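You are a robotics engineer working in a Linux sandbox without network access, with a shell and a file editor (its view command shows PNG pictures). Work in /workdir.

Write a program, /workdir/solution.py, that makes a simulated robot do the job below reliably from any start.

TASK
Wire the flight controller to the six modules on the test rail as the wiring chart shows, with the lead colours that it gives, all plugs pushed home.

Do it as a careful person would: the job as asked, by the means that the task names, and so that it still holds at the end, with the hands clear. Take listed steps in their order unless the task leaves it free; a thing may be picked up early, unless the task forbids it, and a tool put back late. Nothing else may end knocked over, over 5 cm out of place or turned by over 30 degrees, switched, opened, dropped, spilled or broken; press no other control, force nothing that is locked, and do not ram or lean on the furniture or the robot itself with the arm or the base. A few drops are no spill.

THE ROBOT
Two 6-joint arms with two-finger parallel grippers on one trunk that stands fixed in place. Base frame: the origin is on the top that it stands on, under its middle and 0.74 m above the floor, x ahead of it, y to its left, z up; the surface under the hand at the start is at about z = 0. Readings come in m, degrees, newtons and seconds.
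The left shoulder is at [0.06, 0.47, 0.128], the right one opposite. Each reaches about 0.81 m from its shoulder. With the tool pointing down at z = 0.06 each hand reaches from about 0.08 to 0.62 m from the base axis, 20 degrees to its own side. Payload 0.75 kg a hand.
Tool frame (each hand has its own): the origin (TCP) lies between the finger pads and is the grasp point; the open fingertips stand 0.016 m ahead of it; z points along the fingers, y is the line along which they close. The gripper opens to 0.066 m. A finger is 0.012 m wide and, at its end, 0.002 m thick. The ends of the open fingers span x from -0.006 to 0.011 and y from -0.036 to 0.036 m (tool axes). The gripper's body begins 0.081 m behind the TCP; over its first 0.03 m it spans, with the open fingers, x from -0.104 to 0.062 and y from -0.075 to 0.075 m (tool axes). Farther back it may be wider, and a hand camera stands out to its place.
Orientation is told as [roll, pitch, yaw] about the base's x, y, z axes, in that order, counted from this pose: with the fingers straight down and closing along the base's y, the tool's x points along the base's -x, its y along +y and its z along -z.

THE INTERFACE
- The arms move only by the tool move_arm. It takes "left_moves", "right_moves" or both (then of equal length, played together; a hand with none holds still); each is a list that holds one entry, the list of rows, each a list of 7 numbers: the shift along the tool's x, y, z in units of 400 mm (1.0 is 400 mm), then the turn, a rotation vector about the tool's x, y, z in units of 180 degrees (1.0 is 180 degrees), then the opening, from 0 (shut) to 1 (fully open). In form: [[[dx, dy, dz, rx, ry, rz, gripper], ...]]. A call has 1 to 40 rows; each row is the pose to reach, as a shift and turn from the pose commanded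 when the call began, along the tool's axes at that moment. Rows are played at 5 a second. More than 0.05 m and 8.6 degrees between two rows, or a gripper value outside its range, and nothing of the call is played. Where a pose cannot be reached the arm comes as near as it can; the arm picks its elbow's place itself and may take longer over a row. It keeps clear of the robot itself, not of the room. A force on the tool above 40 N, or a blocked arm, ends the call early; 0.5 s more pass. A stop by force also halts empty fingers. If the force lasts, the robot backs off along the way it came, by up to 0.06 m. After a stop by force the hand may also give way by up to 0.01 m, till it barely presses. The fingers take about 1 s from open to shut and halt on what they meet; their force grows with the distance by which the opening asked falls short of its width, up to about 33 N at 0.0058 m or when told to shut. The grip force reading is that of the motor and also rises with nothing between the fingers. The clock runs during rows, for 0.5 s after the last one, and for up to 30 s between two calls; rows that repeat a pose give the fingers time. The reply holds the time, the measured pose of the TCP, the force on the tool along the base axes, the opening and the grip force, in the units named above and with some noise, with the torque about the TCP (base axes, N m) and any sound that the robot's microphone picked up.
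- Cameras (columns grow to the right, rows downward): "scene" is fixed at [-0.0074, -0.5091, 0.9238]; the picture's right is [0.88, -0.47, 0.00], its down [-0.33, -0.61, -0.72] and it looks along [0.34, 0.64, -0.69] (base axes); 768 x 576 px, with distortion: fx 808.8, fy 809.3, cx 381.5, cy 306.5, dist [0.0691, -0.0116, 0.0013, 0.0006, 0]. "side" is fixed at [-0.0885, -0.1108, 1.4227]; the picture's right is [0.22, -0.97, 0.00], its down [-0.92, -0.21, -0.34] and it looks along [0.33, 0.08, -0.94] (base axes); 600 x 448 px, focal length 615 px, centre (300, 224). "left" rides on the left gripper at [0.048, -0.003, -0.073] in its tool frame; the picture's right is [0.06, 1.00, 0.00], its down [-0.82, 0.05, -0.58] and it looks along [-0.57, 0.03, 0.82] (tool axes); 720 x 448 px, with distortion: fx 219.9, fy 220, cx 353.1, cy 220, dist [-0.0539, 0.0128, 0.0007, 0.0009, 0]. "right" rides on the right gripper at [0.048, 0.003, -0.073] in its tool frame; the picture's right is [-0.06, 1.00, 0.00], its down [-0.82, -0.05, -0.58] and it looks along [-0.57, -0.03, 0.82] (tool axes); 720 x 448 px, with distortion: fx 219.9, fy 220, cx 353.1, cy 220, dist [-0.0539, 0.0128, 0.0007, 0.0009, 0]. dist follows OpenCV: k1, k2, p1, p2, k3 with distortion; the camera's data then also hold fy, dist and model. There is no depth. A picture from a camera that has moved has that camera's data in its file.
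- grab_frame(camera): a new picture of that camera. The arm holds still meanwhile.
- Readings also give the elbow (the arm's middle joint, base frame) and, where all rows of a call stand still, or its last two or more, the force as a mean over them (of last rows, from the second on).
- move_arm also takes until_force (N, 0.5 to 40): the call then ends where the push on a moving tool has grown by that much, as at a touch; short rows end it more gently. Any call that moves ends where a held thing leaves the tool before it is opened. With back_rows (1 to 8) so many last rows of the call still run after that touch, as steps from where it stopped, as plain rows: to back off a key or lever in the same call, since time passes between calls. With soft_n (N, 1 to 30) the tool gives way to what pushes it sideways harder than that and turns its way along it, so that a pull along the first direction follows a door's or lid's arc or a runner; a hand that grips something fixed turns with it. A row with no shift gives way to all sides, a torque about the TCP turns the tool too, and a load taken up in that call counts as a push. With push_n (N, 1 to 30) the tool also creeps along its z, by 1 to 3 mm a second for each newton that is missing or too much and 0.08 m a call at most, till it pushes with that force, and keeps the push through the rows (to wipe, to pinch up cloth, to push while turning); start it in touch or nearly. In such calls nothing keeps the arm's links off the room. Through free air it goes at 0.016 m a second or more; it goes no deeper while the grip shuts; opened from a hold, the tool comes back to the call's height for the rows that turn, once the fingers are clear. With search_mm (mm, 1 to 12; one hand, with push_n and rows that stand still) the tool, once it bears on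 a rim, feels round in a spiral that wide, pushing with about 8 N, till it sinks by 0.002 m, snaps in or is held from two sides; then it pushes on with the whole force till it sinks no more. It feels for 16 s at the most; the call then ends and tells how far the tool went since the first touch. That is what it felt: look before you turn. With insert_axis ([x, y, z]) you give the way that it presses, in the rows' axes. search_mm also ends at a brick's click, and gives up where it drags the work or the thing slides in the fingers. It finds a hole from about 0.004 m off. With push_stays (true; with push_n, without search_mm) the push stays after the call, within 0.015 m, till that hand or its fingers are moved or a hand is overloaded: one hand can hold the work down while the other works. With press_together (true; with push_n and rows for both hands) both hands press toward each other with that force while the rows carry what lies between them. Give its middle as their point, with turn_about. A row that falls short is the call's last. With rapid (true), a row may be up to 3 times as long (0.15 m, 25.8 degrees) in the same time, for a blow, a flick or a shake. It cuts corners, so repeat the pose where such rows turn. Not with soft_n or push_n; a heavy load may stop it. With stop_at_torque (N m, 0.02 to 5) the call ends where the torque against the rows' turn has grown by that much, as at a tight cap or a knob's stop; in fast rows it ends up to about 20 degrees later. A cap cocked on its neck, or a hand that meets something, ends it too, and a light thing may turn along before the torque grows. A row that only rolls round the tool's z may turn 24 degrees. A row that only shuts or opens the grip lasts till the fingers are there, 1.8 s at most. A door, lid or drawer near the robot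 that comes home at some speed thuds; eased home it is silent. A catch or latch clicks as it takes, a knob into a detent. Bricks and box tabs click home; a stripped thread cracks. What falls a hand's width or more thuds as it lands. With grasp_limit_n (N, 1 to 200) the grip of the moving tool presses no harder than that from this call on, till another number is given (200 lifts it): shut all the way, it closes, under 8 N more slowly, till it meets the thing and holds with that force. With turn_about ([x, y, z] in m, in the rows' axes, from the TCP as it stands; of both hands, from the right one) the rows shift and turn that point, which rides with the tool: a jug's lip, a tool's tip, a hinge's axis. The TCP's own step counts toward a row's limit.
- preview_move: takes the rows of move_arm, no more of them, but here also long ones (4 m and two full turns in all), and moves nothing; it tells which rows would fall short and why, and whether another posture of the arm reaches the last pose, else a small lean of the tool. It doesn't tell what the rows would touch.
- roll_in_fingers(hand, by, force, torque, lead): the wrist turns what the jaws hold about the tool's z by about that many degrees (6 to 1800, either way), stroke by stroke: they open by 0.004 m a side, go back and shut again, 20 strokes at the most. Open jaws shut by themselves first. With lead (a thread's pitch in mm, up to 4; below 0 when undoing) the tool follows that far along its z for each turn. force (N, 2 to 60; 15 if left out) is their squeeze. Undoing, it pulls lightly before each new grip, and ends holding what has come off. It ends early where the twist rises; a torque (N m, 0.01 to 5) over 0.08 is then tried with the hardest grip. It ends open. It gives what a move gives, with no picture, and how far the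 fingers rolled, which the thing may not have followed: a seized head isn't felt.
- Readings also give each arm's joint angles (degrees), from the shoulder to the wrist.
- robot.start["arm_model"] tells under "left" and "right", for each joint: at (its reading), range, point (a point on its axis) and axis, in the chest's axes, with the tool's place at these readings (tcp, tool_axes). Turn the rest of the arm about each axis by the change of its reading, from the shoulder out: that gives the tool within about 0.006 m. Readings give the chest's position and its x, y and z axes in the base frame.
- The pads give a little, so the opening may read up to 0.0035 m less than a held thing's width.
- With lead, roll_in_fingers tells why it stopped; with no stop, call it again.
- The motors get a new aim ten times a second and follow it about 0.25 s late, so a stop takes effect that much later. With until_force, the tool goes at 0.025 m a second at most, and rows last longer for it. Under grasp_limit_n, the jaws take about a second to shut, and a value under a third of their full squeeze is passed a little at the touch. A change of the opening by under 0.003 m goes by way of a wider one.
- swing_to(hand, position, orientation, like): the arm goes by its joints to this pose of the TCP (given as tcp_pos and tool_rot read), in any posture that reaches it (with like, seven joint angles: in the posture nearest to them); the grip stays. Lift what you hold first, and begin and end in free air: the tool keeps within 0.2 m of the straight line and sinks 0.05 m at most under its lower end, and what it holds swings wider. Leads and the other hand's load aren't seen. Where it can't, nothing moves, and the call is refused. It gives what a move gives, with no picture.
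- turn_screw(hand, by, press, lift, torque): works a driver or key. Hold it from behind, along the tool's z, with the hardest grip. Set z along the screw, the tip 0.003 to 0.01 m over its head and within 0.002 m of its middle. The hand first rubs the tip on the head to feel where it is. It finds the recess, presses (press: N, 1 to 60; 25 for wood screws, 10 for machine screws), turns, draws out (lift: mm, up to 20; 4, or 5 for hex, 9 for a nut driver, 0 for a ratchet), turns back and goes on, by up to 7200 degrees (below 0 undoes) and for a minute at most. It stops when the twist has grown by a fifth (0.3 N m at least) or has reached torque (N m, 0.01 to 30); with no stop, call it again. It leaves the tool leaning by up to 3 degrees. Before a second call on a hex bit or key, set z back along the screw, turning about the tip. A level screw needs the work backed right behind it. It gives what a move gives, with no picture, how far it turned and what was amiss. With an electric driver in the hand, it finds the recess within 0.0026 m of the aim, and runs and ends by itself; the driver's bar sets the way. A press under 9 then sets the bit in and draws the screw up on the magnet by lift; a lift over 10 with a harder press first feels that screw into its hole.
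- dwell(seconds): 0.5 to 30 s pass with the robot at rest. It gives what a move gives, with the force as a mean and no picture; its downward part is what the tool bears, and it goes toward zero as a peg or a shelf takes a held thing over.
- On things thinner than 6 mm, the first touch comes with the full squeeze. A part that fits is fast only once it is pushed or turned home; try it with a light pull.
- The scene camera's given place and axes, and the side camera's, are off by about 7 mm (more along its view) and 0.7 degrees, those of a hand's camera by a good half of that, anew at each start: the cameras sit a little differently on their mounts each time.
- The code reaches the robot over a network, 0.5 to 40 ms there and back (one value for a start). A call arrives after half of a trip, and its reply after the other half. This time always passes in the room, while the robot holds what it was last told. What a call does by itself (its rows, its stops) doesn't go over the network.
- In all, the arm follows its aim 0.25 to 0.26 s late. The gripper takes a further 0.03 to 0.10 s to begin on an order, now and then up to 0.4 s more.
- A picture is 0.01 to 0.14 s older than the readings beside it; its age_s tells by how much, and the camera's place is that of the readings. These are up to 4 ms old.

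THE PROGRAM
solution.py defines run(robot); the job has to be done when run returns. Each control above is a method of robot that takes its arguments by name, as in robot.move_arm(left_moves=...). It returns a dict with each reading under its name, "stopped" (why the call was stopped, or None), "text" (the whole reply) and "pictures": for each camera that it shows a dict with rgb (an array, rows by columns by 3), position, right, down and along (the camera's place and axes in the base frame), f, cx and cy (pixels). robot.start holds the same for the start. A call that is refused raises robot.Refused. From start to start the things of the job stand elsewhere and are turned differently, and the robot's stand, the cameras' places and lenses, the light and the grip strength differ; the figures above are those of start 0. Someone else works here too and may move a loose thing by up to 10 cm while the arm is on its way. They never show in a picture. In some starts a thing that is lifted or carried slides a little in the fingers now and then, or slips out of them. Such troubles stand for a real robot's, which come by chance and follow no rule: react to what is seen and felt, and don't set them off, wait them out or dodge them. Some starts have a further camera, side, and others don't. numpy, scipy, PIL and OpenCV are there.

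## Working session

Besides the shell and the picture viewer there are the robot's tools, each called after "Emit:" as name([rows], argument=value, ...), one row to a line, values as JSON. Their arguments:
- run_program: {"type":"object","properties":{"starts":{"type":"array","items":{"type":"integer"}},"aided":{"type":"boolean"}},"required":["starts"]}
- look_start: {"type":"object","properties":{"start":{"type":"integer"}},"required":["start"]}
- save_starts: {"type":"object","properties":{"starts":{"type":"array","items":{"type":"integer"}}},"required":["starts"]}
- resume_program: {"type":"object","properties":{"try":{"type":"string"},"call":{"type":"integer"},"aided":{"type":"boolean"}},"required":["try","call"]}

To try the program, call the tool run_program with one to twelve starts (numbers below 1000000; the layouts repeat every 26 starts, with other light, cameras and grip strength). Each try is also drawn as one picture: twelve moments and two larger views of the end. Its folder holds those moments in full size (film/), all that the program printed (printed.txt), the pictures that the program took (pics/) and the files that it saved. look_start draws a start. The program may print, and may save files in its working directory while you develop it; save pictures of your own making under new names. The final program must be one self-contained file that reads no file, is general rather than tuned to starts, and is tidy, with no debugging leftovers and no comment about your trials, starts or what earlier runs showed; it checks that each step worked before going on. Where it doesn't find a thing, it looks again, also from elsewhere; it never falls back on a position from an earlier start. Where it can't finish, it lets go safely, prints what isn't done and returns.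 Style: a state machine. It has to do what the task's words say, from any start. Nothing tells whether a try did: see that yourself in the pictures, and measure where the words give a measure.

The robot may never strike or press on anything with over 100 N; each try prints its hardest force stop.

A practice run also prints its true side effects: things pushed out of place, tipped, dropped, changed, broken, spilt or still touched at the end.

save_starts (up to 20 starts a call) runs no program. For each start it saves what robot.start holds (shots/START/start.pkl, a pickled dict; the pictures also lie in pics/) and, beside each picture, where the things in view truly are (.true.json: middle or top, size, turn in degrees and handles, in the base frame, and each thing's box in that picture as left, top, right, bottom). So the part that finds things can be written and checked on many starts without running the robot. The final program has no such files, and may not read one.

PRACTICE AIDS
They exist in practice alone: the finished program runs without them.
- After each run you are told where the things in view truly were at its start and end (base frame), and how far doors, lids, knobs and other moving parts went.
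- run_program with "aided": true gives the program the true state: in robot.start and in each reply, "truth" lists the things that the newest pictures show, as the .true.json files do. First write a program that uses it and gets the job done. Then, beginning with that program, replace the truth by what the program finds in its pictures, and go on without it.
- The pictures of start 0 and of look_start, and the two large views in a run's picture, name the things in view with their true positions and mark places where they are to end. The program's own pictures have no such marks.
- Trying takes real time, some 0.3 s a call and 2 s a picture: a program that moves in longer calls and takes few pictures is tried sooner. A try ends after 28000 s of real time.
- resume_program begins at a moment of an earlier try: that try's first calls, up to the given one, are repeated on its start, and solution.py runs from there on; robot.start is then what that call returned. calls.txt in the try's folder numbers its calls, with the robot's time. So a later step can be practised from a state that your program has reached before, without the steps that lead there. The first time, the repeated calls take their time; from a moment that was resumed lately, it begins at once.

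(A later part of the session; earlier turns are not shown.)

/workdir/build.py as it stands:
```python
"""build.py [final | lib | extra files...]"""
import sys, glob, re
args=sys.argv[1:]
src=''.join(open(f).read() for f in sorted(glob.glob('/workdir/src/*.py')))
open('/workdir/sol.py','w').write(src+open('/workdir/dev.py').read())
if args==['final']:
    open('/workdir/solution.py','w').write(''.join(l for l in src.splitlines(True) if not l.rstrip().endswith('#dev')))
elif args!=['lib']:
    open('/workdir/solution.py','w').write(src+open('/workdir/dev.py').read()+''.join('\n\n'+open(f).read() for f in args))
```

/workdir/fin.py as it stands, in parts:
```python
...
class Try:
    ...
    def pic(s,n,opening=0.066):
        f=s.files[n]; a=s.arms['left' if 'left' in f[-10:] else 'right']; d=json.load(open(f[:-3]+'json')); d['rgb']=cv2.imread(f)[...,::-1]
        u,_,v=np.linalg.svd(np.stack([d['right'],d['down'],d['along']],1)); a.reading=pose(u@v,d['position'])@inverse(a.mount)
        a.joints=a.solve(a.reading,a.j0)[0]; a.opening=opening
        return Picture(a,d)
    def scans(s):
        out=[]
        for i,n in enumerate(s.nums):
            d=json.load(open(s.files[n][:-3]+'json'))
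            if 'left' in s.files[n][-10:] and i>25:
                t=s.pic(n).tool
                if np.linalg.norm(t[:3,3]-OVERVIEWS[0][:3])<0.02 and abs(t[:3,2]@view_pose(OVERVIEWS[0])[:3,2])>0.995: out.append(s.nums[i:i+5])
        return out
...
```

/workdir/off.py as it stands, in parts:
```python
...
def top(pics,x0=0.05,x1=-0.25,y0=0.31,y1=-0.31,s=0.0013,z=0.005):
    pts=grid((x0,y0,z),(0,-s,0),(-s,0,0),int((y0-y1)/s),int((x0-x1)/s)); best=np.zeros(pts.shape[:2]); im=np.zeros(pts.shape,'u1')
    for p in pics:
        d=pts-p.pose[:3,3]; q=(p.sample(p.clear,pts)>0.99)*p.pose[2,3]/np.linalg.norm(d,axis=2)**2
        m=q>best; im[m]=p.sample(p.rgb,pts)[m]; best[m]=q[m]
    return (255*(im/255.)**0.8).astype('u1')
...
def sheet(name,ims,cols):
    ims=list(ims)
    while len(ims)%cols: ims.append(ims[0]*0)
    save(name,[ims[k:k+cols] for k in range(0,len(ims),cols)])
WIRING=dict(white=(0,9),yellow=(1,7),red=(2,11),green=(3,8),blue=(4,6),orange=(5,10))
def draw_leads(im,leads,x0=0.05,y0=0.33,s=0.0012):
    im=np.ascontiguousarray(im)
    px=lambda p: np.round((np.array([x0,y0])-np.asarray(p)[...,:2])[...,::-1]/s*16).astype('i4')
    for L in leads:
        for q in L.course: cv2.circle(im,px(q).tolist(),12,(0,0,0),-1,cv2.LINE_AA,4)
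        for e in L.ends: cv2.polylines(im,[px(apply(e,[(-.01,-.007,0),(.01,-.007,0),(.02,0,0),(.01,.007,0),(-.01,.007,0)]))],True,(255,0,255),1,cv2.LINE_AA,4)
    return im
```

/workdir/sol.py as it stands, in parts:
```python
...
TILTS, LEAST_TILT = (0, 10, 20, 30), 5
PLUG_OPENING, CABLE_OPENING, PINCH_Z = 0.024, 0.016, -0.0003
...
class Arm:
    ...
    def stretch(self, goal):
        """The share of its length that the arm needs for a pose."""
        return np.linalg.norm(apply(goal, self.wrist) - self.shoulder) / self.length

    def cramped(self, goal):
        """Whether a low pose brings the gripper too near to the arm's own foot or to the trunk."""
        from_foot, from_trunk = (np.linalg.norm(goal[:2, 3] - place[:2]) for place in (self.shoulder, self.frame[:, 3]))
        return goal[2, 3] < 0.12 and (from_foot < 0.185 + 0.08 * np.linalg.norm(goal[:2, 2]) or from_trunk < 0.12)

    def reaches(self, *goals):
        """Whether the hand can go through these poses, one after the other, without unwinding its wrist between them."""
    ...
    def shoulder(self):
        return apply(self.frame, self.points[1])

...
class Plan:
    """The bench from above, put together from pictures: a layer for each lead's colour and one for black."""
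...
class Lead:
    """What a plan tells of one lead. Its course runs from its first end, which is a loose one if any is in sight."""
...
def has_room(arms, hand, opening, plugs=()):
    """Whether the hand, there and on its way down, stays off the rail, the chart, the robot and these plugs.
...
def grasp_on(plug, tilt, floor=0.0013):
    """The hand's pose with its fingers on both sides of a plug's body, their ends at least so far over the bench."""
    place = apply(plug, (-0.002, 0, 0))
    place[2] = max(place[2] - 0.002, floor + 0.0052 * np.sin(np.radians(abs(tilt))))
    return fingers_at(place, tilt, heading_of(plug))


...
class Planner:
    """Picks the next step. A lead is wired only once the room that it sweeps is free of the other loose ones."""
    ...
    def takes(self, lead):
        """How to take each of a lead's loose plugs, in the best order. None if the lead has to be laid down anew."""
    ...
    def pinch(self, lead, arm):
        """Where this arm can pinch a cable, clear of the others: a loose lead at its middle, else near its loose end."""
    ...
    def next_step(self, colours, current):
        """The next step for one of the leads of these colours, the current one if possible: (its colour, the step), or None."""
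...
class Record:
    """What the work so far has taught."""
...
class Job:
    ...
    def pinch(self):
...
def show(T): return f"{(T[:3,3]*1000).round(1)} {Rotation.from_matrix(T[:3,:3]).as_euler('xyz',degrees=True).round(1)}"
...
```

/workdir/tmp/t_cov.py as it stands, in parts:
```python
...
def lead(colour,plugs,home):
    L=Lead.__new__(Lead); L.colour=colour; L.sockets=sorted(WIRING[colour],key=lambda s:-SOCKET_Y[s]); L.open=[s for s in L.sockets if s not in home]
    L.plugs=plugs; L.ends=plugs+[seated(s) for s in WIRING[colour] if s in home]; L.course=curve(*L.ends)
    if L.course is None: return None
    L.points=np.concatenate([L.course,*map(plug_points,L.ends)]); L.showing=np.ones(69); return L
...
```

View /workdir/tmp/a.png

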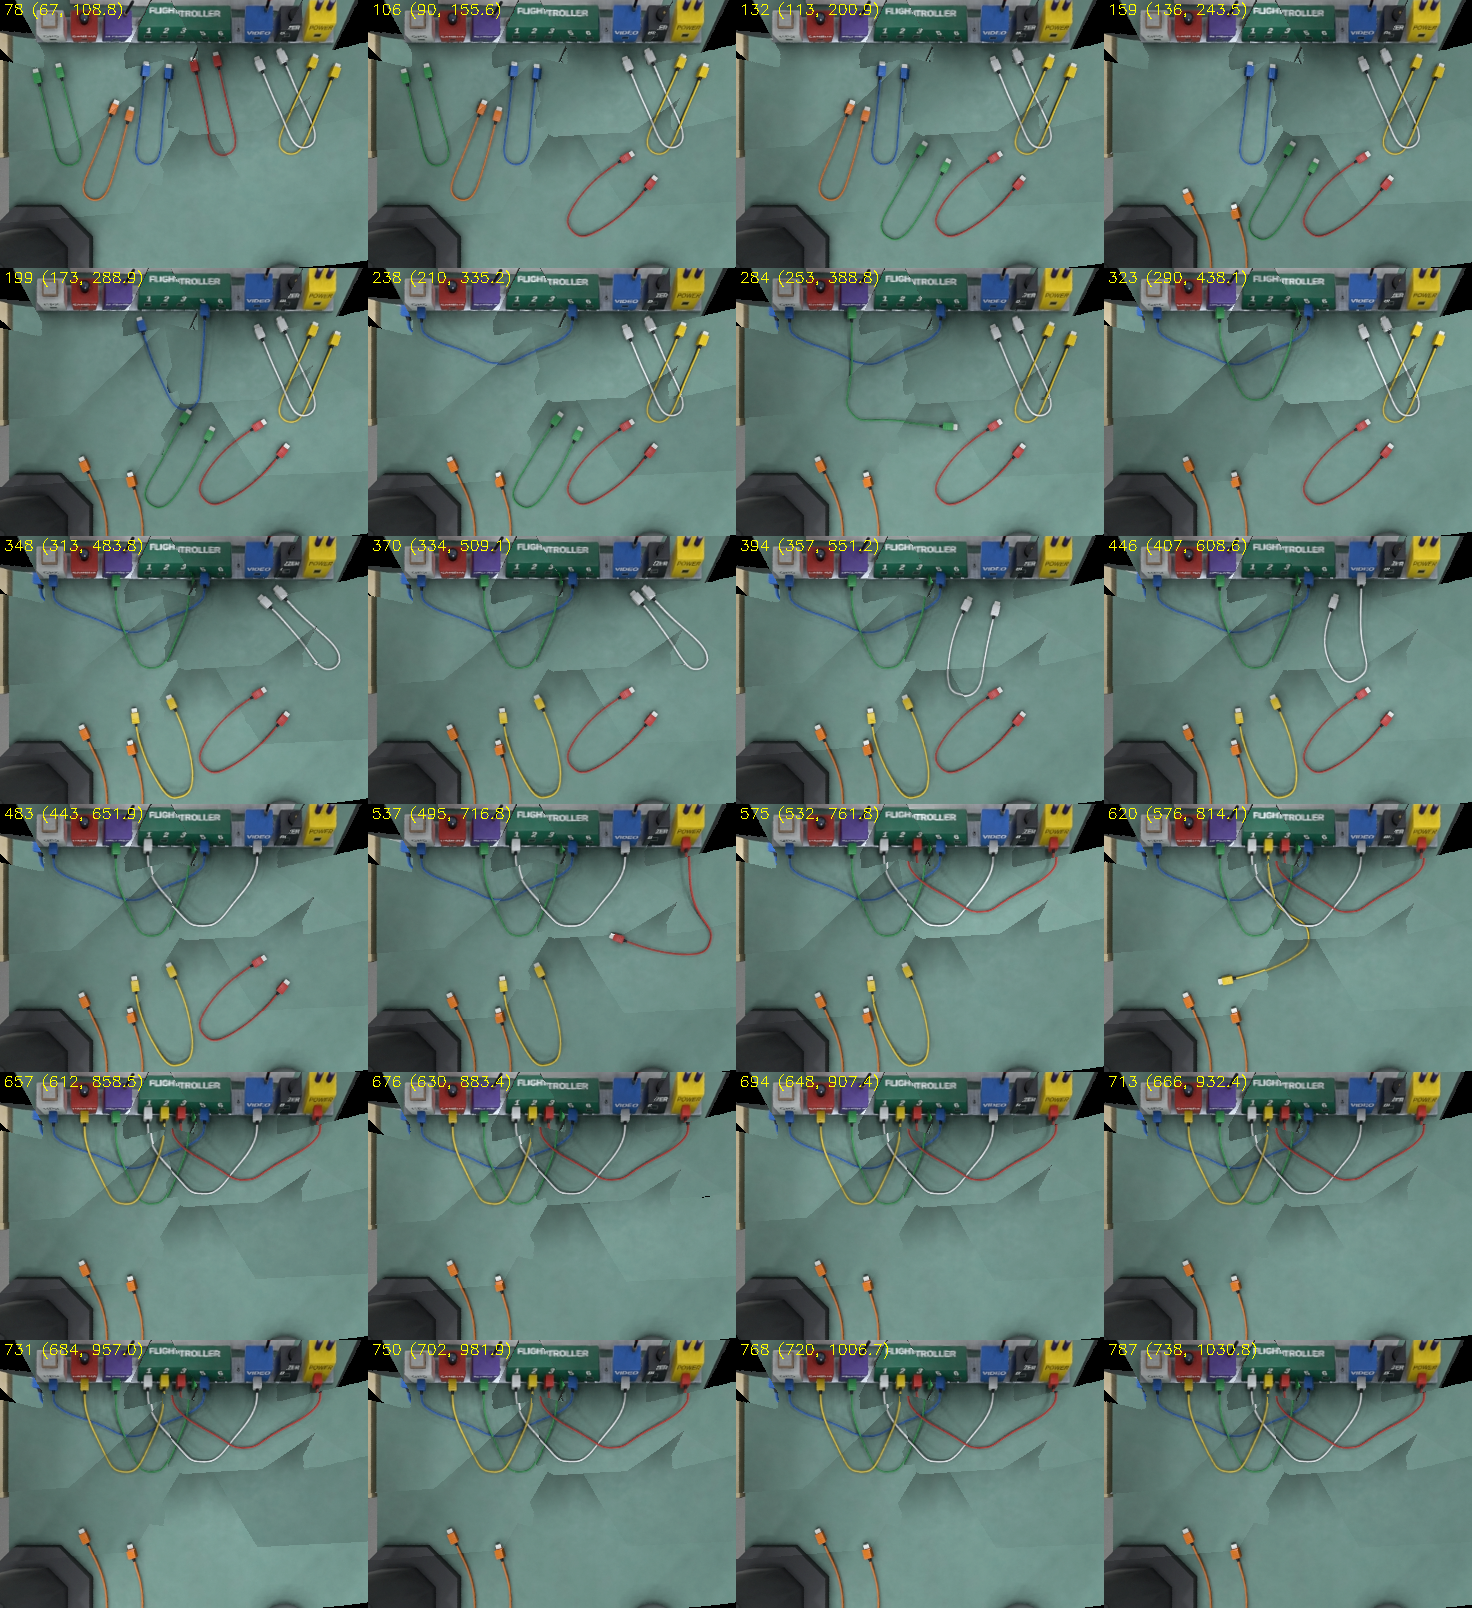

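```bash
cd /workdir && cat src/62_cables.py; grep -n "def on_bench" -A8 src/*.py; grep -n "class Plan" -A45 src/60_plugs.py src/55_colour.py | head -90; cat off.py
```

```text
# --------------------------------------------------------------------------- the leads on the bench

class Plan:
    """The bench from above, put together from pictures: a layer for each lead's colour and one for black."""

    def __init__(self, pictures, margin):
        self.pictures, self.margin, self.corner = pictures, margin, np.array([0.02, BENCH_END + 0.035]) + margin
        rows, columns = ((2 * self.corner + (BENCH_DEPTH, 0)) / (4 * PLAN_STEP)).astype(int)
        points = grid((*(self.corner - 1.5 * PLAN_STEP), PLAN_Z), (0, -4 * PLAN_STEP, 0), (-4 * PLAN_STEP, 0, 0), columns, rows)

        def fine(layer):
            return cv2.resize(layer.astype(np.float32), None, fx=4, fy=4)

        names, total = (*LEADS, "black"), 1e-30
        layers = np.zeros((len(names), 4 * rows, 4 * columns), np.float32)
        for picture in pictures:
            where = fine(picture.project(points))
            weight = (read_at(picture.clear, where) > 0.99) * fine(sharpness(picture, points) ** 12)
            total = total + weight
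            for layer, name in zip(layers, names):
                layer += weight * read_at(shades(picture)[name], where)
        self.layers = dict(zip(names, layers / total * fine(~on_rail(points, 0.008))))

    def at(self, layer, points):
        return read_at(layer, ((self.corner - np.asarray(points)[..., :2]) / PLAN_STEP)[..., ::-1])

    def peaks(self, layer, least, spacing):
        """The places where a layer is highest, the highest first."""
        peaks = (layer > least) & (layer >= cv2.dilate(layer, np.ones((round(spacing / PLAN_STEP),) * 2)))
        return (self.corner - PLAN_STEP * np.argwhere(peaks))[np.argsort(-layer[peaks])]

    def stuck_plugs(self, colour, sockets):
        """The plugs of a colour that stick in these sockets without being home."""
        fits = [fit_plug(best_views(self.pictures, start), colour, start, LOOSE_SPREAD) for start in (seated(socket, 0.003) for socket in sockets)]
        return [upright(plug) for plug, score in fits if score > 0.6 and in_socket(plug)]

    def plugs(self, colour, taken):
        """The plugs of a colour that lie about, but for those at the taken places; the surest first."""
        places = self.peaks(cv2.GaussianBlur(self.layers[colour], (0, 0), 0.0045 / PLAN_STEP), 0.5, 0.013)
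        probes = [(colour, 0.45, [(x, y, 0) for x in (-0.007, 0, 0.007) for y in (-0.004, 0.004)]),
                  ("white", 0.3, [(x, y, 0) for x in (0.013, 0.016) for y in (-0.003, 0.003)]),
                  ("black", 0.25, [(x, 0, 0) for x in (-0.0135, -0.016)]),
                  (colour, 0.15, [(x, 0, 0) for x in (-0.025, -0.030)]),
                  (colour, -0.4, [(x, y, 0) for x in (-0.008, 0.008) for y in (-0.013, 0.013)] + [(0.03, 0, 0)])]
        trials = np.array([pose(euler(0, 0, yaw)) @ pose(place=(x, y, 0))
                           for yaw in range(0, 360, 10) for x in (-0.008, -0.004, 0, 0.004) for y in (-0.007, -0.003, 0, 0.003, 0.007)])
        starts = []
        for place in places[places[:, 0] < self.margin][:40]:
            place = np.r_[place, BODY_HALF[2]]
            scores = sum(weight * self.at(self.layers[name], (trials[:, :3, :3] @ np.transpose(spots)).transpose(0, 2, 1)
                                          + trials[:, None, :3, 3] + place).mean(1) for name, weight, spots in probes)
            for _ in range(2):
                best = scores.argmax()
                starts.append((scores[best], shifted(trials[best], place)))
                scores[np.linalg.norm(trials[:, :3, 3] - trials[best, :3, 3], axis=1) < 0.012] = 0
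        found, taken = [], list(taken)
        for likeness, start in sorted(starts, key=lambda item: -item[0])[:8]:
            if likeness > 0.45 and all(np.linalg.norm(start[:2, 3] - place) > 0.009 for place in taken):
                views = best_views(self.pictures, start)
                plug, score = fit_plug(views, colour, start, LYING_SPREAD)
                if 0.3 < score < 0.8:
                    plug, score = fit_plug(views, colour, plug, LOOSE_SPREAD)
                if score > 0.55 and all(np.linalg.norm(plug[:2, 3] - place) > 0.009 for place in taken):
                    found.append((score, upright(plug)))
                    taken.append(plug[:2, 3])
        trace("note", "plugs", colour, *[f"{show(plug)} {score:.2f};" for score, plug in found])  #dev
        return [plug for _, plug in sorted(found, key=lambda item: -item[0])]

    def follow(self, colour, start, headings):
        """The likeliest course of a cable from a point on, a point for each step, and how plainly each step shows."""
        layer = cv2.GaussianBlur(self.layers[colour], (0, 0), 0.001 / PLAN_STEP)
        turns, headings = np.radians([-40, -25, -14, -6, 0, 6, 14, 25, 40]), np.radians(headings)
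        courses, gains = np.tile(start[:2], (len(headings), 1, 1)), np.zeros((len(headings), 1))
        for _ in range(CABLE_STEPS):
            angles = headings[:, None] + turns
            steps = CABLE_STEP * np.stack([np.cos(angles), np.sin(angles)], -1)
            ends = courses[:, -1, None] + steps
            gain = sum(np.minimum(self.at(layer, ends - share * steps), 0.7) for share in (0, 0.5)) / 1.4 - 0.8 * turns ** 2
            order = np.argsort(-(gains.sum(1)[:, None] + gain).ravel())
            cells = np.c_[ends.reshape(-1, 2) / 0.0015, angles.ravel() / 0.15].round().astype(int) @ [1000003, 1009, 1]
            best = order[np.sort(np.unique(cells[order], return_index=True)[1])[:150]]
            courses, ends = courses[best // len(turns)], ends.reshape(-1, 1, 2)[best]
            again = ((courses - ends) ** 2).sum(2).min(1) < 0.0035 ** 2
            courses, headings = np.concatenate([courses, ends], 1), angles.ravel()[best]
            gains = np.c_[gains[best // len(turns)], np.where(again, -0.2, gain.ravel()[best])]
        best = gains.sum(1).argmax()
        return courses[best], gains[best]

    def glimpse(self, colour):
        """The longest piece of a cable that shows on the bench; no points if there is none."""
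        thin = cv2.morphologyEx(self.layers[colour], cv2.MORPH_TOPHAT, np.ones((7, 7)))
        places = self.peaks(cv2.GaussianBlur(thin, (0, 0), 0.002 / PLAN_STEP), 0.15, 0.06)
        pieces = [shown_part(*self.follow(colour, place, range(0, 360, 20))) for place in places[on_bench(places, self.margin)][:6]]
        piece = max(pieces, key=len, default=[])
        if len(piece) > 8:
            piece = shown_part(*self.follow(colour, piece[-4], [bearing(piece[-6] - piece[-4])]))
        return piece if len(piece) > 8 else np.zeros((0, 2))


def shown_part(course, gains):
    """A course as far as its cable shows without a long gap."""
    total = np.cumsum(np.minimum(gains, 0.6) - 0.25)
    lost = np.flatnonzero(np.maximum.accumulate(total) - total > 1.6)
    return course[:1 + total[:lost[0] if len(lost) else None].argmax()]


def on_bench(points, margin=0.0):
    """Whether points lie on the part of the bench that serves for the work, or within a margin of it."""
    return (points[..., 0] > -BENCH_DEPTH - margin) & (points[..., 0] < margin - 0.01) & (np.abs(points[..., 1]) < BENCH_END + margin)


def best_views(pictures, plug):
    place = plug[:3, 3]
    clear = [picture for picture in pictures if picture.shows(place) and picture.sample(picture.clear, place[None]) > 0.99]
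    return sorted(clear, key=lambda picture: -sharpness(picture, place))[:2]


def sharpness(picture, points):
    """How finely a picture shows the bench at these points; 1 from 0.25 m straight above."""
    return picture.pose[2, 3] / ((points - picture.pose[:3, 3]) ** 2).sum(-1) / 4


def plug_points(plug):
    return apply(plug, [(x, y, 0) for x in (-0.009, -0.003, 0.003, 0.009, 0.015) for y in (-0.005, 0, 0.005)])[:, :2]


def distances(these, those):
    """For each of these points the distance to the nearest of those."""
    return cdist(these[..., :2], those[..., :2]).min(1, initial=1.0)


class Lead:
    """What a plan tells of one lead. Its course runs from its first end, which is a loose one if any is in sight."""

    def __init__(self, plan, colour, sockets, home):
        self.colour, self.sockets = colour, sorted(sockets, key=lambda socket: -SOCKET_Y[socket])
        self.open = [socket for socket in self.sockets if socket not in home]
        fixed, self.plugs = [seated(socket) for socket in sockets if socket in home], []
        if self.open:
            self.plugs = plan.stuck_plugs(colour, self.open)
            self.plugs = (self.plugs + plan.plugs(colour, [plug[:2, 3] for plug in fixed + self.plugs]))[:len(self.open)]
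        self.ends = self.plugs + fixed
        self.course = self.trace_cable(plan)
        self.points = np.concatenate([self.course, *map(plug_points, self.ends)])
        self.showing = plan.at(plan.layers[colour], self.course) if len(self.course) else np.zeros(0)

    def trace_cable(self, plan):
        found = [plan.follow(self.colour, boot_of(end), [heading_of(end) + 180]) for end in self.ends]
        if len(found) < 2:
            return shown_part(*found[0]) if found else plan.glimpse(self.colour)
        ways = []
        for (course, gains), other, way in zip(found, self.ends[::-1], (1, -1)):
            misses = distances(course[-12:], boot_of(other)[None])
            ways.append((gains.mean() - min(0.4, 6 * misses.min()), course[:len(course) - 11 + misses.argmin()][::way]))
        trace("note", "course", self.colour, *[round(way[0], 2) for way in ways])  #dev
        return max(ways, key=lambda way: way[0])[1]

    def winding(self):
        """Half turns of its cable once both plugs point at the rail: 1 or -1 without a curl, 1 if its first end is the left."""
        first, last = map(heading_of, self.ends)
        angles = np.unwrap(np.r_[first + 180, bearing(np.diff(self.course, axis=0)), last], period=360)
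        return round((angles[-1] - angles[0] + first - last) / 180)

    def loop(self):
        """Points around the room that it takes once it is wired."""
        left, right = SOCKET_Y[self.sockets]
        half, y = CABLE_LENGTH / 2 - 0.005, np.linspace(right - 0.012, left + 0.012, 9)
        depth = np.sqrt(max(half ** 2 - (left - right) ** 2 / 4, 0) * np.maximum(1 - ((y - y.mean()) / (half + 0.01)) ** 2, 0))
        return np.c_[np.r_[0, boot_of(seated(0))[0] - depth, 0], np.r_[y[0], y, y[-1]]]
src/62_cables.py:109:def on_bench(points, margin=0.0):
src/62_cables.py-110-    """Whether points lie on the part of the bench that serves for the work, or within a margin of it."""
src/62_cables.py-111-    return (points[..., 0] > -BENCH_DEPTH - margin) & (points[..., 0] < margin - 0.01) & (np.abs(points[..., 1]) < BENCH_END + margin)
src/62_cables.py-112-
src/62_cables.py-113-
src/62_cables.py-114-def best_views(pictures, plug):
src/62_cables.py-115-    place = plug[:3, 3]
src/62_cables.py-116-    clear = [picture for picture in pictures if picture.shows(place) and picture.sample(picture.clear, place[None]) > 0.99]
src/62_cables.py-117-    return sorted(clear, key=lambda picture: -sharpness(picture, place))[:2]
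import os; os.environ['OFFLINE']='1'
from sol import *
import types, glob, sys, re
def fake(st):
    return types.SimpleNamespace(start=pickle.load(open(f'/workdir/shots/{st}/start.pkl','rb')))
def from_log(arm,l):
    arm.reading=pose(l['R'],l['p']); arm.joints=arm.solve(arm.reading,np.radians(l['q'])[arm.used])[0]; arm.opening=l['op']
    return Picture(arm,l['pic'])
_A={}
def load(path):
    """a traced picture, with the calibration that it had"""
    d=pickle.load(open(path,'rb')); import copy
    if d['arm'] not in _A: _A[d['arm']]=Arm(fake(0),d['arm'])
    arm=copy.copy(_A[d['arm']]); arm.errors=d['errors']; arm.frame=d['frame']; arm.white=d['white']; arm.mat=d['mat']
    p=Picture.__new__(Picture); p.__dict__.update(d); p.shadow=0.0; p.arm=arm; p.rgb=cv2.imdecode(d['rgb'],1); p.refresh()
    return p
COL=dict(red=(255,0,0),orange=(255,130,0),yellow=(255,255,0),green=(0,255,0),blue=(0,80,255),purple=(170,0,255),white=(255,255,255),black=(0,255,255))
def classes(p):
    L=shades(p); return np.clip(sum(L[k][...,None]*np.array(COL[k]) for k in L),0,255).astype('u1')
def cal_arm(st):
    log=pickle.load(open(f'runs/005_start{st}/log.pkl','rb')); L=Arm(fake(st),'left'); c=pickle.load(open(f'tmp/cal{st}.pkl','rb')); L.errors,L.frame=c[:2]
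    L.survey=[from_log(L,l) for l in log if l['arm']=='left']; learn_colours(L); return L,log
def save(name,rows):
    cv2.imwrite(f'/workdir/tmp/{name}.png',np.vstack([np.hstack(r) for r in rows])[...,::-1])
def draw(p,plug,im,col=(255,255,0),S=1,o=(0,0)):
    for sh in outlines(p,plug):
        if sh.part!='stub': cv2.polylines(im,[np.round(((sh.pixels-o+0.5)*S-0.5)*16).astype('i4')],True,col,1,cv2.LINE_AA,4)
def zoom(p,plug,S=4,w=64,h=64,cl=False,more=(),edges=None):
    c=p.project(plug[:3,3]); o=np.round(c-[w/2,h/2]).astype(int)
    src=classes(p) if cl else (255*(p.rgb/255.)**0.7).astype('u1')
    im=cv2.resize(cv2.getRectSubPix(src,(w,h),(o[0]+(w-1)/2,o[1]+(h-1)/2)),None,fx=S,fy=S,interpolation=cv2.INTER_CUBIC)
    draw(p,plug,im,(255,0,255),S,o)
    if edges:
        for e,wt in zip(*plug_edges(p,edges,plug,2)[2:]):
            if wt>0.1: cv2.circle(im,tuple(np.round(((e-o+0.5)*S-0.5)*16).astype(int).tolist()),16,(0,int(255*wt),0),-1,cv2.LINE_AA,4)
    for m in more: draw(p,m,im,(0,255,255),S,o)
    return np.ascontiguousarray(im[::-1,::-1])
def show(T): return f"{(T[:3,3]*1000).round(1)} {Rotation.from_matrix(T[:3,:3]).as_euler('xyz',degrees=True).round(1)}"
def crop(p,x0,y0,x1,y1,S=3,g=0.7):
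    im=(255*(p.rgb[y0:y1,x0:x1]/255.)**g).astype('u1')
    return np.ascontiguousarray(cv2.resize(im,None,fx=S,fy=S,interpolation=cv2.INTER_CUBIC)[::-1,::-1])
def pks(run): return sorted(glob.glob(f'/workdir/runs/{run:03d}_*/pk/*.pkl'))
def rundir(run,st=None): return glob.glob(f'/workdir/runs/{run:03d}_start{"*" if st is None else st}')[0]
def pk(run,st,n): return load(f'{rundir(run,st)}/pk/{n:04d}.pkl')
def states(run,st):
    return [(l.split()[1],int(l.split()[3]),float(l.split()[5])) for l in open(rundir(run,st)+'/log.txt') if l.startswith('==')]
def pics_after(run,st,call,n):
    fs=[f for f in sorted(glob.glob(rundir(run,st)+'/pk/*.pkl')) if int(f[-8:-4])>call][:n]
    return [load(f) for f in fs]
def top(pics,x0=0.05,x1=-0.25,y0=0.31,y1=-0.31,s=0.0013,z=0.005):
    pts=grid((x0,y0,z),(0,-s,0),(-s,0,0),int((y0-y1)/s),int((x0-x1)/s)); best=np.zeros(pts.shape[:2]); im=np.zeros(pts.shape,'u1')
    for p in pics:
        d=pts-p.pose[:3,3]; q=(p.sample(p.clear,pts)>0.99)*p.pose[2,3]/np.linalg.norm(d,axis=2)**2
        m=q>best; im[m]=p.sample(p.rgb,pts)[m]; best[m]=q[m]
    return (255*(im/255.)**0.8).astype('u1')
def label(im,t):
    im=np.ascontiguousarray(im); cv2.putText(im,str(t),(3,14),0,0.5,(255,255,0),1); return im
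def sheet(name,ims,cols):
    ims=list(ims)
    while len(ims)%cols: ims.append(ims[0]*0)
    save(name,[ims[k:k+cols] for k in range(0,len(ims),cols)])
WIRING=dict(white=(0,9),yellow=(1,7),red=(2,11),green=(3,8),blue=(4,6),orange=(5,10))
def draw_leads(im,leads,x0=0.05,y0=0.33,s=0.0012):
    im=np.ascontiguousarray(im)
    px=lambda p: np.round((np.array([x0,y0])-np.asarray(p)[...,:2])[...,::-1]/s*16).astype('i4')
    for L in leads:
        for q in L.course: cv2.circle(im,px(q).tolist(),12,(0,0,0),-1,cv2.LINE_AA,4)
        for e in L.ends: cv2.polylines(im,[px(apply(e,[(-.01,-.007,0),(.01,-.007,0),(.02,0,0),(.01,.007,0),(-.01,.007,0)]))],True,(255,0,255),1,cv2.LINE_AA,4)
    return im
```

```bash
cd /workdir && cat py; python3 build.py lib; cat > tmp/t_215.py <<'EOF'
from fin import *
T=Try(32,215); sc={x[0]:x for x in T.scans()}
arms=(T.arms['left'],T.arms['right'])
def planner(n,home,wide=False,deadlock=False):
    i=T.nums.index(n); ns=T.nums[i:i+(9 if wide else 5)]
    pics=[T.pic(k) for k in ns]
    plan=Plan(pics,0.1 if wide else 0)
    leads=[Lead(plan,c,s,home) for c,s in WIRING.items()]
    return Planner(arms,leads,Record(deadlock)),leads,pics
print('shoulder',arms[0].shoulder,arms[1].shoulder,arms[0].frame[:3,3])
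P,leads,pics=planner(132,set())
c,s=P.next_step(list(WIRING),'blue'); print(c,type(s).__name__,s.lead.colour,s.arm.name,s.place,s.heading,s.pinch)
ims=[]
for wide in (False,True):
    P,leads,pics=planner(676,set(range(12))-{5,10},wide,True)
    L=leads[-1]; print(L.colour,len(L.plugs),len(L.course),[show(p) for p in L.plugs])
    print('takes',P.takes(L)); 
    for plug in L.plugs:
        for arm in arms:
            for tilt in TILTS:
                h=grasp_on(plug,tilt); print(arm.name,tilt,'reach',arm.reaches(h),'cramped',arm.cramped(h),'room',has_room(arms,h,PLUG_OPENING),round(np.linalg.norm(h[:2,3]-arm.shoulder[:2]),3),round(arm.stretch(h),2))
    print('pinch',[P.pinch(L,a) for a in arms])
    print(P.next_step(list(WIRING),None))
    ims.append(draw_leads(top(pics,x0=0.05,x1=-0.56,y0=0.4,y1=-0.35,s=0.0012),leads,0.05,0.4))
sheet('a',ims,2)
EOF
./py tmp/t_215.py 2>&1 | grep -v "^plugs\|^course\|^over"
```

```text
#!/bin/bash
cd /workdir; PYTHONPATH=/workdir:$PYTHONPATH exec python3 "$@"
shoulder [-0.41847838  0.28094933  0.12798234] [-0.41176081 -0.66145581  0.12799362] [-0.47481339 -0.1897035   0.00067057]
options blue 4.0 Hoist orange; blue 5.2 Hoist blue;
blue Hoist orange left [-0.46168584  0.085     ] 30 Pinch(cost=np.float64(0.3125), place=array([-0.2724066 ,  0.14223472]), tilt=0, yaw=np.float64(-22.51052501880629), heading=np.float64(67.48947498119372), hang=0.23, tips=array([-0.14925424,  0.12591805]))
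orange 2 58 ['[-323.6  100.3    4.8] [ 0.9  1.9 17.7]', '[-293.9  189.4    5.2] [ 0.6  0.  24.7]']
takes None
left 0 reach True cramped False room True 0.204 0.37
left 10 reach True cramped False room True 0.204 0.36
left 20 reach False cramped True room True 0.203 0.36
left 30 reach False cramped True room True 0.203 0.37
right 0 reach False cramped False room True 0.767 1.28
right 10 reach False cramped False room True 0.766 1.25
right 20 reach False cramped False room True 0.765 1.23
right 30 reach False cramped False room True 0.764 1.21
left 0 reach False cramped True room True 0.155 0.3
left 10 reach False cramped True room False 0.154 0.27
left 20 reach False cramped True room False 0.152 0.26
left 30 reach False cramped True room False 0.151 0.25
right 0 reach False cramped False room True 0.86 1.43
right 10 reach False cramped False room False 0.858 1.39
right 20 reach False cramped False room False 0.857 1.36
right 30 reach False cramped False room False 0.855 1.34
pinch [None, None]
options
options
None
orange 2 58 ['[-323.6  100.3    4.8] [ 0.9  1.9 17.7]', '[-293.9  189.4    5.2] [ 0.6  0.  24.7]']
takes None
left 0 reach True cramped False room True 0.204 0.37
left 10 reach True cramped False room True 0.204 0.36
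left 20 reach False cramped True room True 0.203 0.36
left 30 reach False cramped True room True 0.203 0.37
right 0 reach False cramped False room True 0.767 1.28
right 10 reach False cramped False room True 0.766 1.25
right 20 reach False cramped False room True 0.765 1.23
right 30 reach False cramped False room True 0.764 1.21
left 0 reach False cramped True room True 0.155 0.3
left 10 reach False cramped True room False 0.154 0.27
left 20 reach False cramped True room False 0.152 0.26
left 30 reach False cramped True room False 0.151 0.25
right 0 reach False cramped False room True 0.86 1.43
right 10 reach False cramped False room False 0.858 1.39
right 20 reach False cramped False room False 0.857 1.36
right 30 reach False cramped False room False 0.855 1.34
pinch [None, None]
options
options
None
```

View /workdir/tmp/a.png

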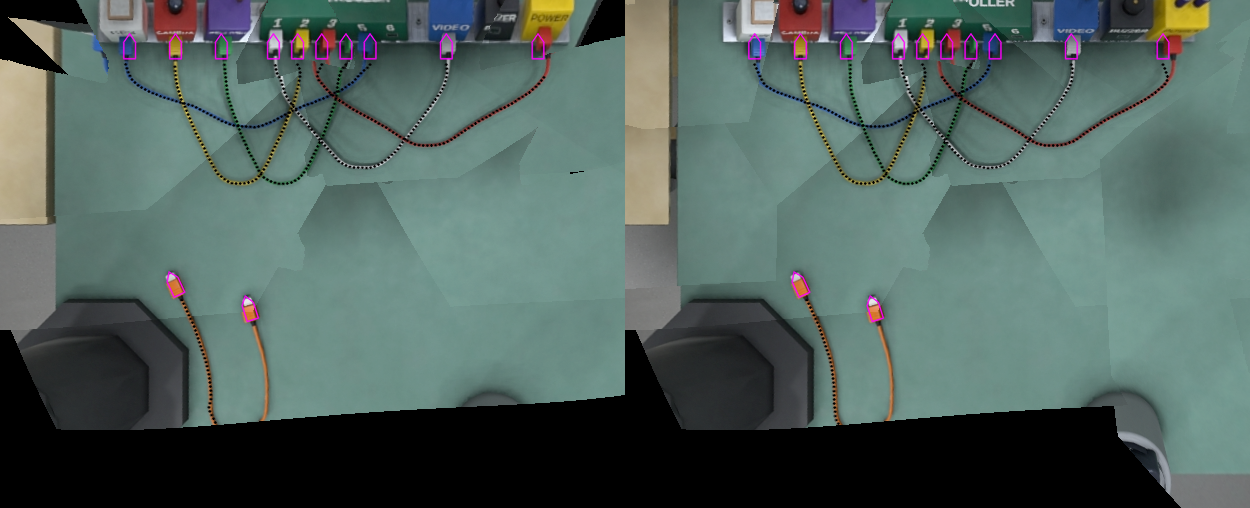

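```bash
cd /workdir && cat tmp/t_cov.py; echo ------; cat dev.py; echo ------; cat build.py; cat tmp/sub.py; sed -n 1,5p runs/032_start215/calls.txt; sed -n 608,616p runs/032_start215/calls.txt
```

```text
"""planner coverage on synthetic states: one lead with a loose end / wholly loose, the others wired"""
from fin import *
import sol
sol.trace=lambda *a:None
mode,N,dx=sys.argv[1],int(sys.argv[2]),float(sys.argv[3])
T=Try(29,130); arms=(T.arms['left'],T.arms['right'])
for a in arms: a.joints=a.j0; a.frame=shifted(a.frame,(dx,0,0))
print(np.degrees(arms[0].limits).round().tolist())
rng=np.random.default_rng(1)
def curve(a,b):
    """cable from plug a to plug b with the right length"""
    p0,p3=boot_of(a)[:2],boot_of(b)[:2]; d0,d3=-a[:2,0],-b[:2,0]; t=np.linspace(0,1,300)[:,None]
    for k in np.arange(0.03,0.6,0.004):
        c=(1-t)**3*p0+3*(1-t)**2*t*(p0+k*d0)+3*(1-t)*t*t*(p3+k*d3)+t**3*p3
        s=np.r_[0,np.cumsum(np.linalg.norm(np.diff(c,axis=0),axis=1))]
        if s[-1]>=0.33:
            if s[-1]>0.345: return None
            return np.c_[[np.interp(np.linspace(0,s[-1],69),s,c[:,i]) for i in (0,1)]].T
def lead(colour,plugs,home):
    L=Lead.__new__(Lead); L.colour=colour; L.sockets=sorted(WIRING[colour],key=lambda s:-SOCKET_Y[s]); L.open=[s for s in L.sockets if s not in home]
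    L.plugs=plugs; L.ends=plugs+[seated(s) for s in WIRING[colour] if s in home]; L.course=curve(*L.ends)
    if L.course is None: return None
    L.points=np.concatenate([L.course,*map(plug_points,L.ends)]); L.showing=np.ones(69); return L
def rnd(): return pose(euler(0,0,rng.uniform(-180,180)),(rng.uniform(-0.36+dx,-0.025),rng.uniform(-0.33,0.33),0.005))
res=Counter(); bad=[]; t0=time.time(); n=0
while n<N:
    colour=list(WIRING)[n%6]; home=set(range(12))-({WIRING[colour][rng.integers(2)]} if mode=='one' else set(WIRING[colour]))
    L=lead(colour,[rnd() for _ in range(12-len(home))],home)
    if L is None or L.points[:,0].max()>-0.003*(mode!='one') +0.006*(mode=='one') or L.course[:,0].max()>-0.012 or plug_points(L.plugs[0])[:,0].max()>-0.008 or min(distances(L.points,p[None]).min()-r for p,r in posts(arms))<0.005 or np.abs(L.points[:,1]).max()>0.36 or L.points[:,0].min()<-0.43: continue
    n+=1
    leads=[L]+[lead(c,[],home) for c in WIRING if c!=colour]
    P=Planner(arms,leads,Record()); s=P.next_step([colour],None)
    if s is None: res['deadlock']+=1; P=Planner(arms,leads,Record(True)); s=P.next_step([colour],None)
    kind='none' if s is None else type(s[1]).__name__+('' if isinstance(s[1],Hoist) or s[1].direct else '-relay')
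    res[kind]+=1
    if s is None:
        bad.append(leads); print(colour,L.open,[show(p) for p in L.plugs],'pinch',[P.pinch(L,a) is not None for a in arms])
print(res,round(time.time()-t0))
ims=[]
for leads in bad[:16]:
    im=np.full((240,380,3),90,'u1'); px=lambda p: np.round((np.array([0.03,0.38])-np.asarray(p)[...,:2])[...,::-1]/0.002*16).astype('i4')
    cv2.line(im,(0,15),(380,15),(0,0,0))
    for p,r in posts(arms): cv2.circle(im,px(p).tolist(),int(r/0.002*16),(0,0,0),1,16,4)
    for L in leads[::-1]:
        cv2.polylines(im,[px(L.course)],False,COL[L.colour],1+(L is leads[0]),16,4)
        for e in L.ends: cv2.fillPoly(im,[px(apply(e,[(-.01,-.007,0),(.01,-.007,0),(.02,0,0),(.01,.007,0),(-.01,.007,0)]))],COL[L.colour],16,4)
    ims.append(im)
if ims: sheet('c_'+mode,ims,4)
------


# ---- dev only
import pickle, time, os
np.set_printoptions(suppress=True, linewidth=200)
_LOG = []; _T0 = time.time()
def show(T): return f"{(T[:3,3]*1000).round(1)} {Rotation.from_matrix(T[:3,:3]).as_euler('xyz',degrees=True).round(1)}"
def trace(kind, *a):
    if not _LOG: _LOG.extend([open('log.txt', 'w') if not os.environ.get('OFFLINE') else None, 0, 0])
    f = _LOG[0]
    if f is None:
        if kind == 'note': print(*a)
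        return
    if kind == 'state':
        job, name = a
        if name in ('scan', 'check'): keep(f'{_LOG[1]:04d}_{name}', job)
    elif kind == 'move':
        arm = a[0]; _LOG[1] += 1; t = arm.tool
        r = Rotation.from_matrix(t[:3, :3] @ FINGERS_DOWN).as_euler('xyz', degrees=True)
        extra = ' | '.join(l for l in arm.text.split('\n') if not l.startswith(('left_', 'right_', 'chest', 'time_s', 'left joints allow', 'right joints allow')))
        extra = extra.replace('; the commanded pose is now the measured one', '')
        a = (a[0], a[1], {k: v for k, v in a[2].items() if k != 'insert_axis'})
        f.write(f"{_LOG[1]} mv {arm.name[0]} n{a[1]} {(t[:3, 3] * 1000).round(1)} {r.round(1)} e{(difference(arm.aim, arm.reading)[:3] * 1000).round(1)} F{arm.force} op{arm.opening*1000:.1f} sq{arm.squeeze} {a[2] or ''} {extra}\n")
    elif kind == 'picture':
        p = a[0]; _LOG[1] += 1; _LOG[2] += 1
        os.makedirs('pk', exist_ok=True)
        d = dict(p.__dict__); d.update(arm=p.arm.name, errors=p.arm.errors, frame=p.arm.frame, white=p.arm.white, mat=p.arm.mat, clear=None, clear_inside=None, rgb=cv2.imencode('.png', p.rgb)[1])
        pickle.dump(d, open(f'pk/{_LOG[1]:04d}.pkl', 'wb'))
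        f.write(f"{_LOG[1]} pic {p.arm.name}\n")
    elif kind == 'lead':
        with open('leads.txt', 'a') as g: g.write(a[0].name[0] + ' ' + ' '.join(f'{v:.3f}' for v in np.degrees(np.r_[a[0].joints, a[1], a[2]])) + '\n')
    elif kind == 'step':
        job = a[0]; s = job.step
        d = dict(leads=[(l.colour, l.course, l.ends) for l in job.planner.all_leads], text='none')
        if isinstance(s, Take): d.update(text=f'{job.current}: take {s.lead.colour} {s.socket} {s.arm.name[0]} {s.tilt} {"" if s.direct else "relay"}', marks=[s.plug[:2, 3], seated(s.socket)[:2, 3]])
        if isinstance(s, Hoist): d.update(text=f'{job.current}: lift {s.lead.colour} {s.arm.name[0]} yaw {s.pinch.yaw:.0f} to {s.heading}', marks=[s.pinch.place, s.place, s.place + s.pinch.hang * towards(s.heading)])
        f.write(f"# step {d['text']} {np.round(np.array(d.get('marks', [])) * 1000).astype(int).tolist()}\n")
        os.makedirs('steps', exist_ok=True); pickle.dump(d, open(f'steps/{_LOG[1]:04d}.pkl', 'wb'))
    elif kind == 'call':
        _LOG[1] += 1
    else:
        f.write('# ' + ' '.join(map(str, a)) + '\n')
    f.flush()


def keep(name, *things):
    """state for resume_program"""
    import copy, io
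    class P(pickle.Pickler):
        def persistent_id(self, o):
            if hasattr(o, 'move_arm') and not isinstance(o, type): return 'robot'
            if isinstance(o, (Planner, Take, Hoist)): return 'none'
        def reducer_override(self, o):
            if isinstance(o, type) and o.__name__ in globals() and globals()[o.__name__] is o: return eval, (f'__import__("builtins")._G["{o.__name__}"]',)
            if isinstance(o, Picture):
                d = dict(o.__dict__); d.update(rgb=np.zeros((448, 720, 3), 'u1')[:1, :1], layers=None, features=None, clear=None, clear_inside=None)
                return object.__new__, (Picture,), d
            return NotImplemented
    os.makedirs('state', exist_ok=True)
    P(open(f'state/{name}.pkl', 'wb')).dump(things)
def recall(robot, path):
    import builtins; builtins._G = globals()
    class U(pickle.Unpickler):
        def persistent_load(self, pid): return robot if pid == 'robot' else None
    return U(open(path, 'rb')).load()
def revive(robot, path):
    """a fresh Job with what a kept one knew"""
    old = recall(robot, path)[0]; job = Job(robot)
    for new, was in ((job.left, old.left), (job.right, old.right)):
        for k in ('errors', 'frame', 'way', 'white', 'mat', 'room', 'grip'): setattr(new, k, getattr(was, k))
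        if 'move_arm' in dir(robot): new.read(robot.start)
    job.arm = job.left if old.arm is old.left else job.right
    for k in ('wiring', 'home', 'record', 'current'):
        if hasattr(old, k) and hasattr(job, k): setattr(job, k, getattr(old, k))
    job.home = set(job.home)
    return job
------
"""build.py [final | lib | extra files...]"""
import sys, glob, re
args=sys.argv[1:]
src=''.join(open(f).read() for f in sorted(glob.glob('/workdir/src/*.py')))
open('/workdir/sol.py','w').write(src+open('/workdir/dev.py').read())
if args==['final']:
    open('/workdir/solution.py','w').write(''.join(l for l in src.splitlines(True) if not l.rstrip().endswith('#dev')))
elif args!=['lib']:
    open('/workdir/solution.py','w').write(src+open('/workdir/dev.py').read()+''.join('\n\n'+open(f).read() for f in args))
def sub(f,*pairs):
    s=open(f).read()
    for a,b in zip(pairs[::2],pairs[1::2]):
        assert s.count(a)==1,(f,a,s.count(a))
        s=s.replace(a,b)
    open(f,'w').write(s)
1 0.8 s swing_to
2 2.1 s move_arm
3 2.9 s swing_to
4 4.5 s move_arm
5 4.5 s grab_frame
608 854.4 s move_arm
609 855.8 s move_arm
610 856.7 s move_arm
611 858.5 s move_arm
612 858.5 s grab_frame
613 860.7 s move_arm
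614 860.8 s grab_frame
615 862.1 s move_arm
616 862.2 s grab_frame
```

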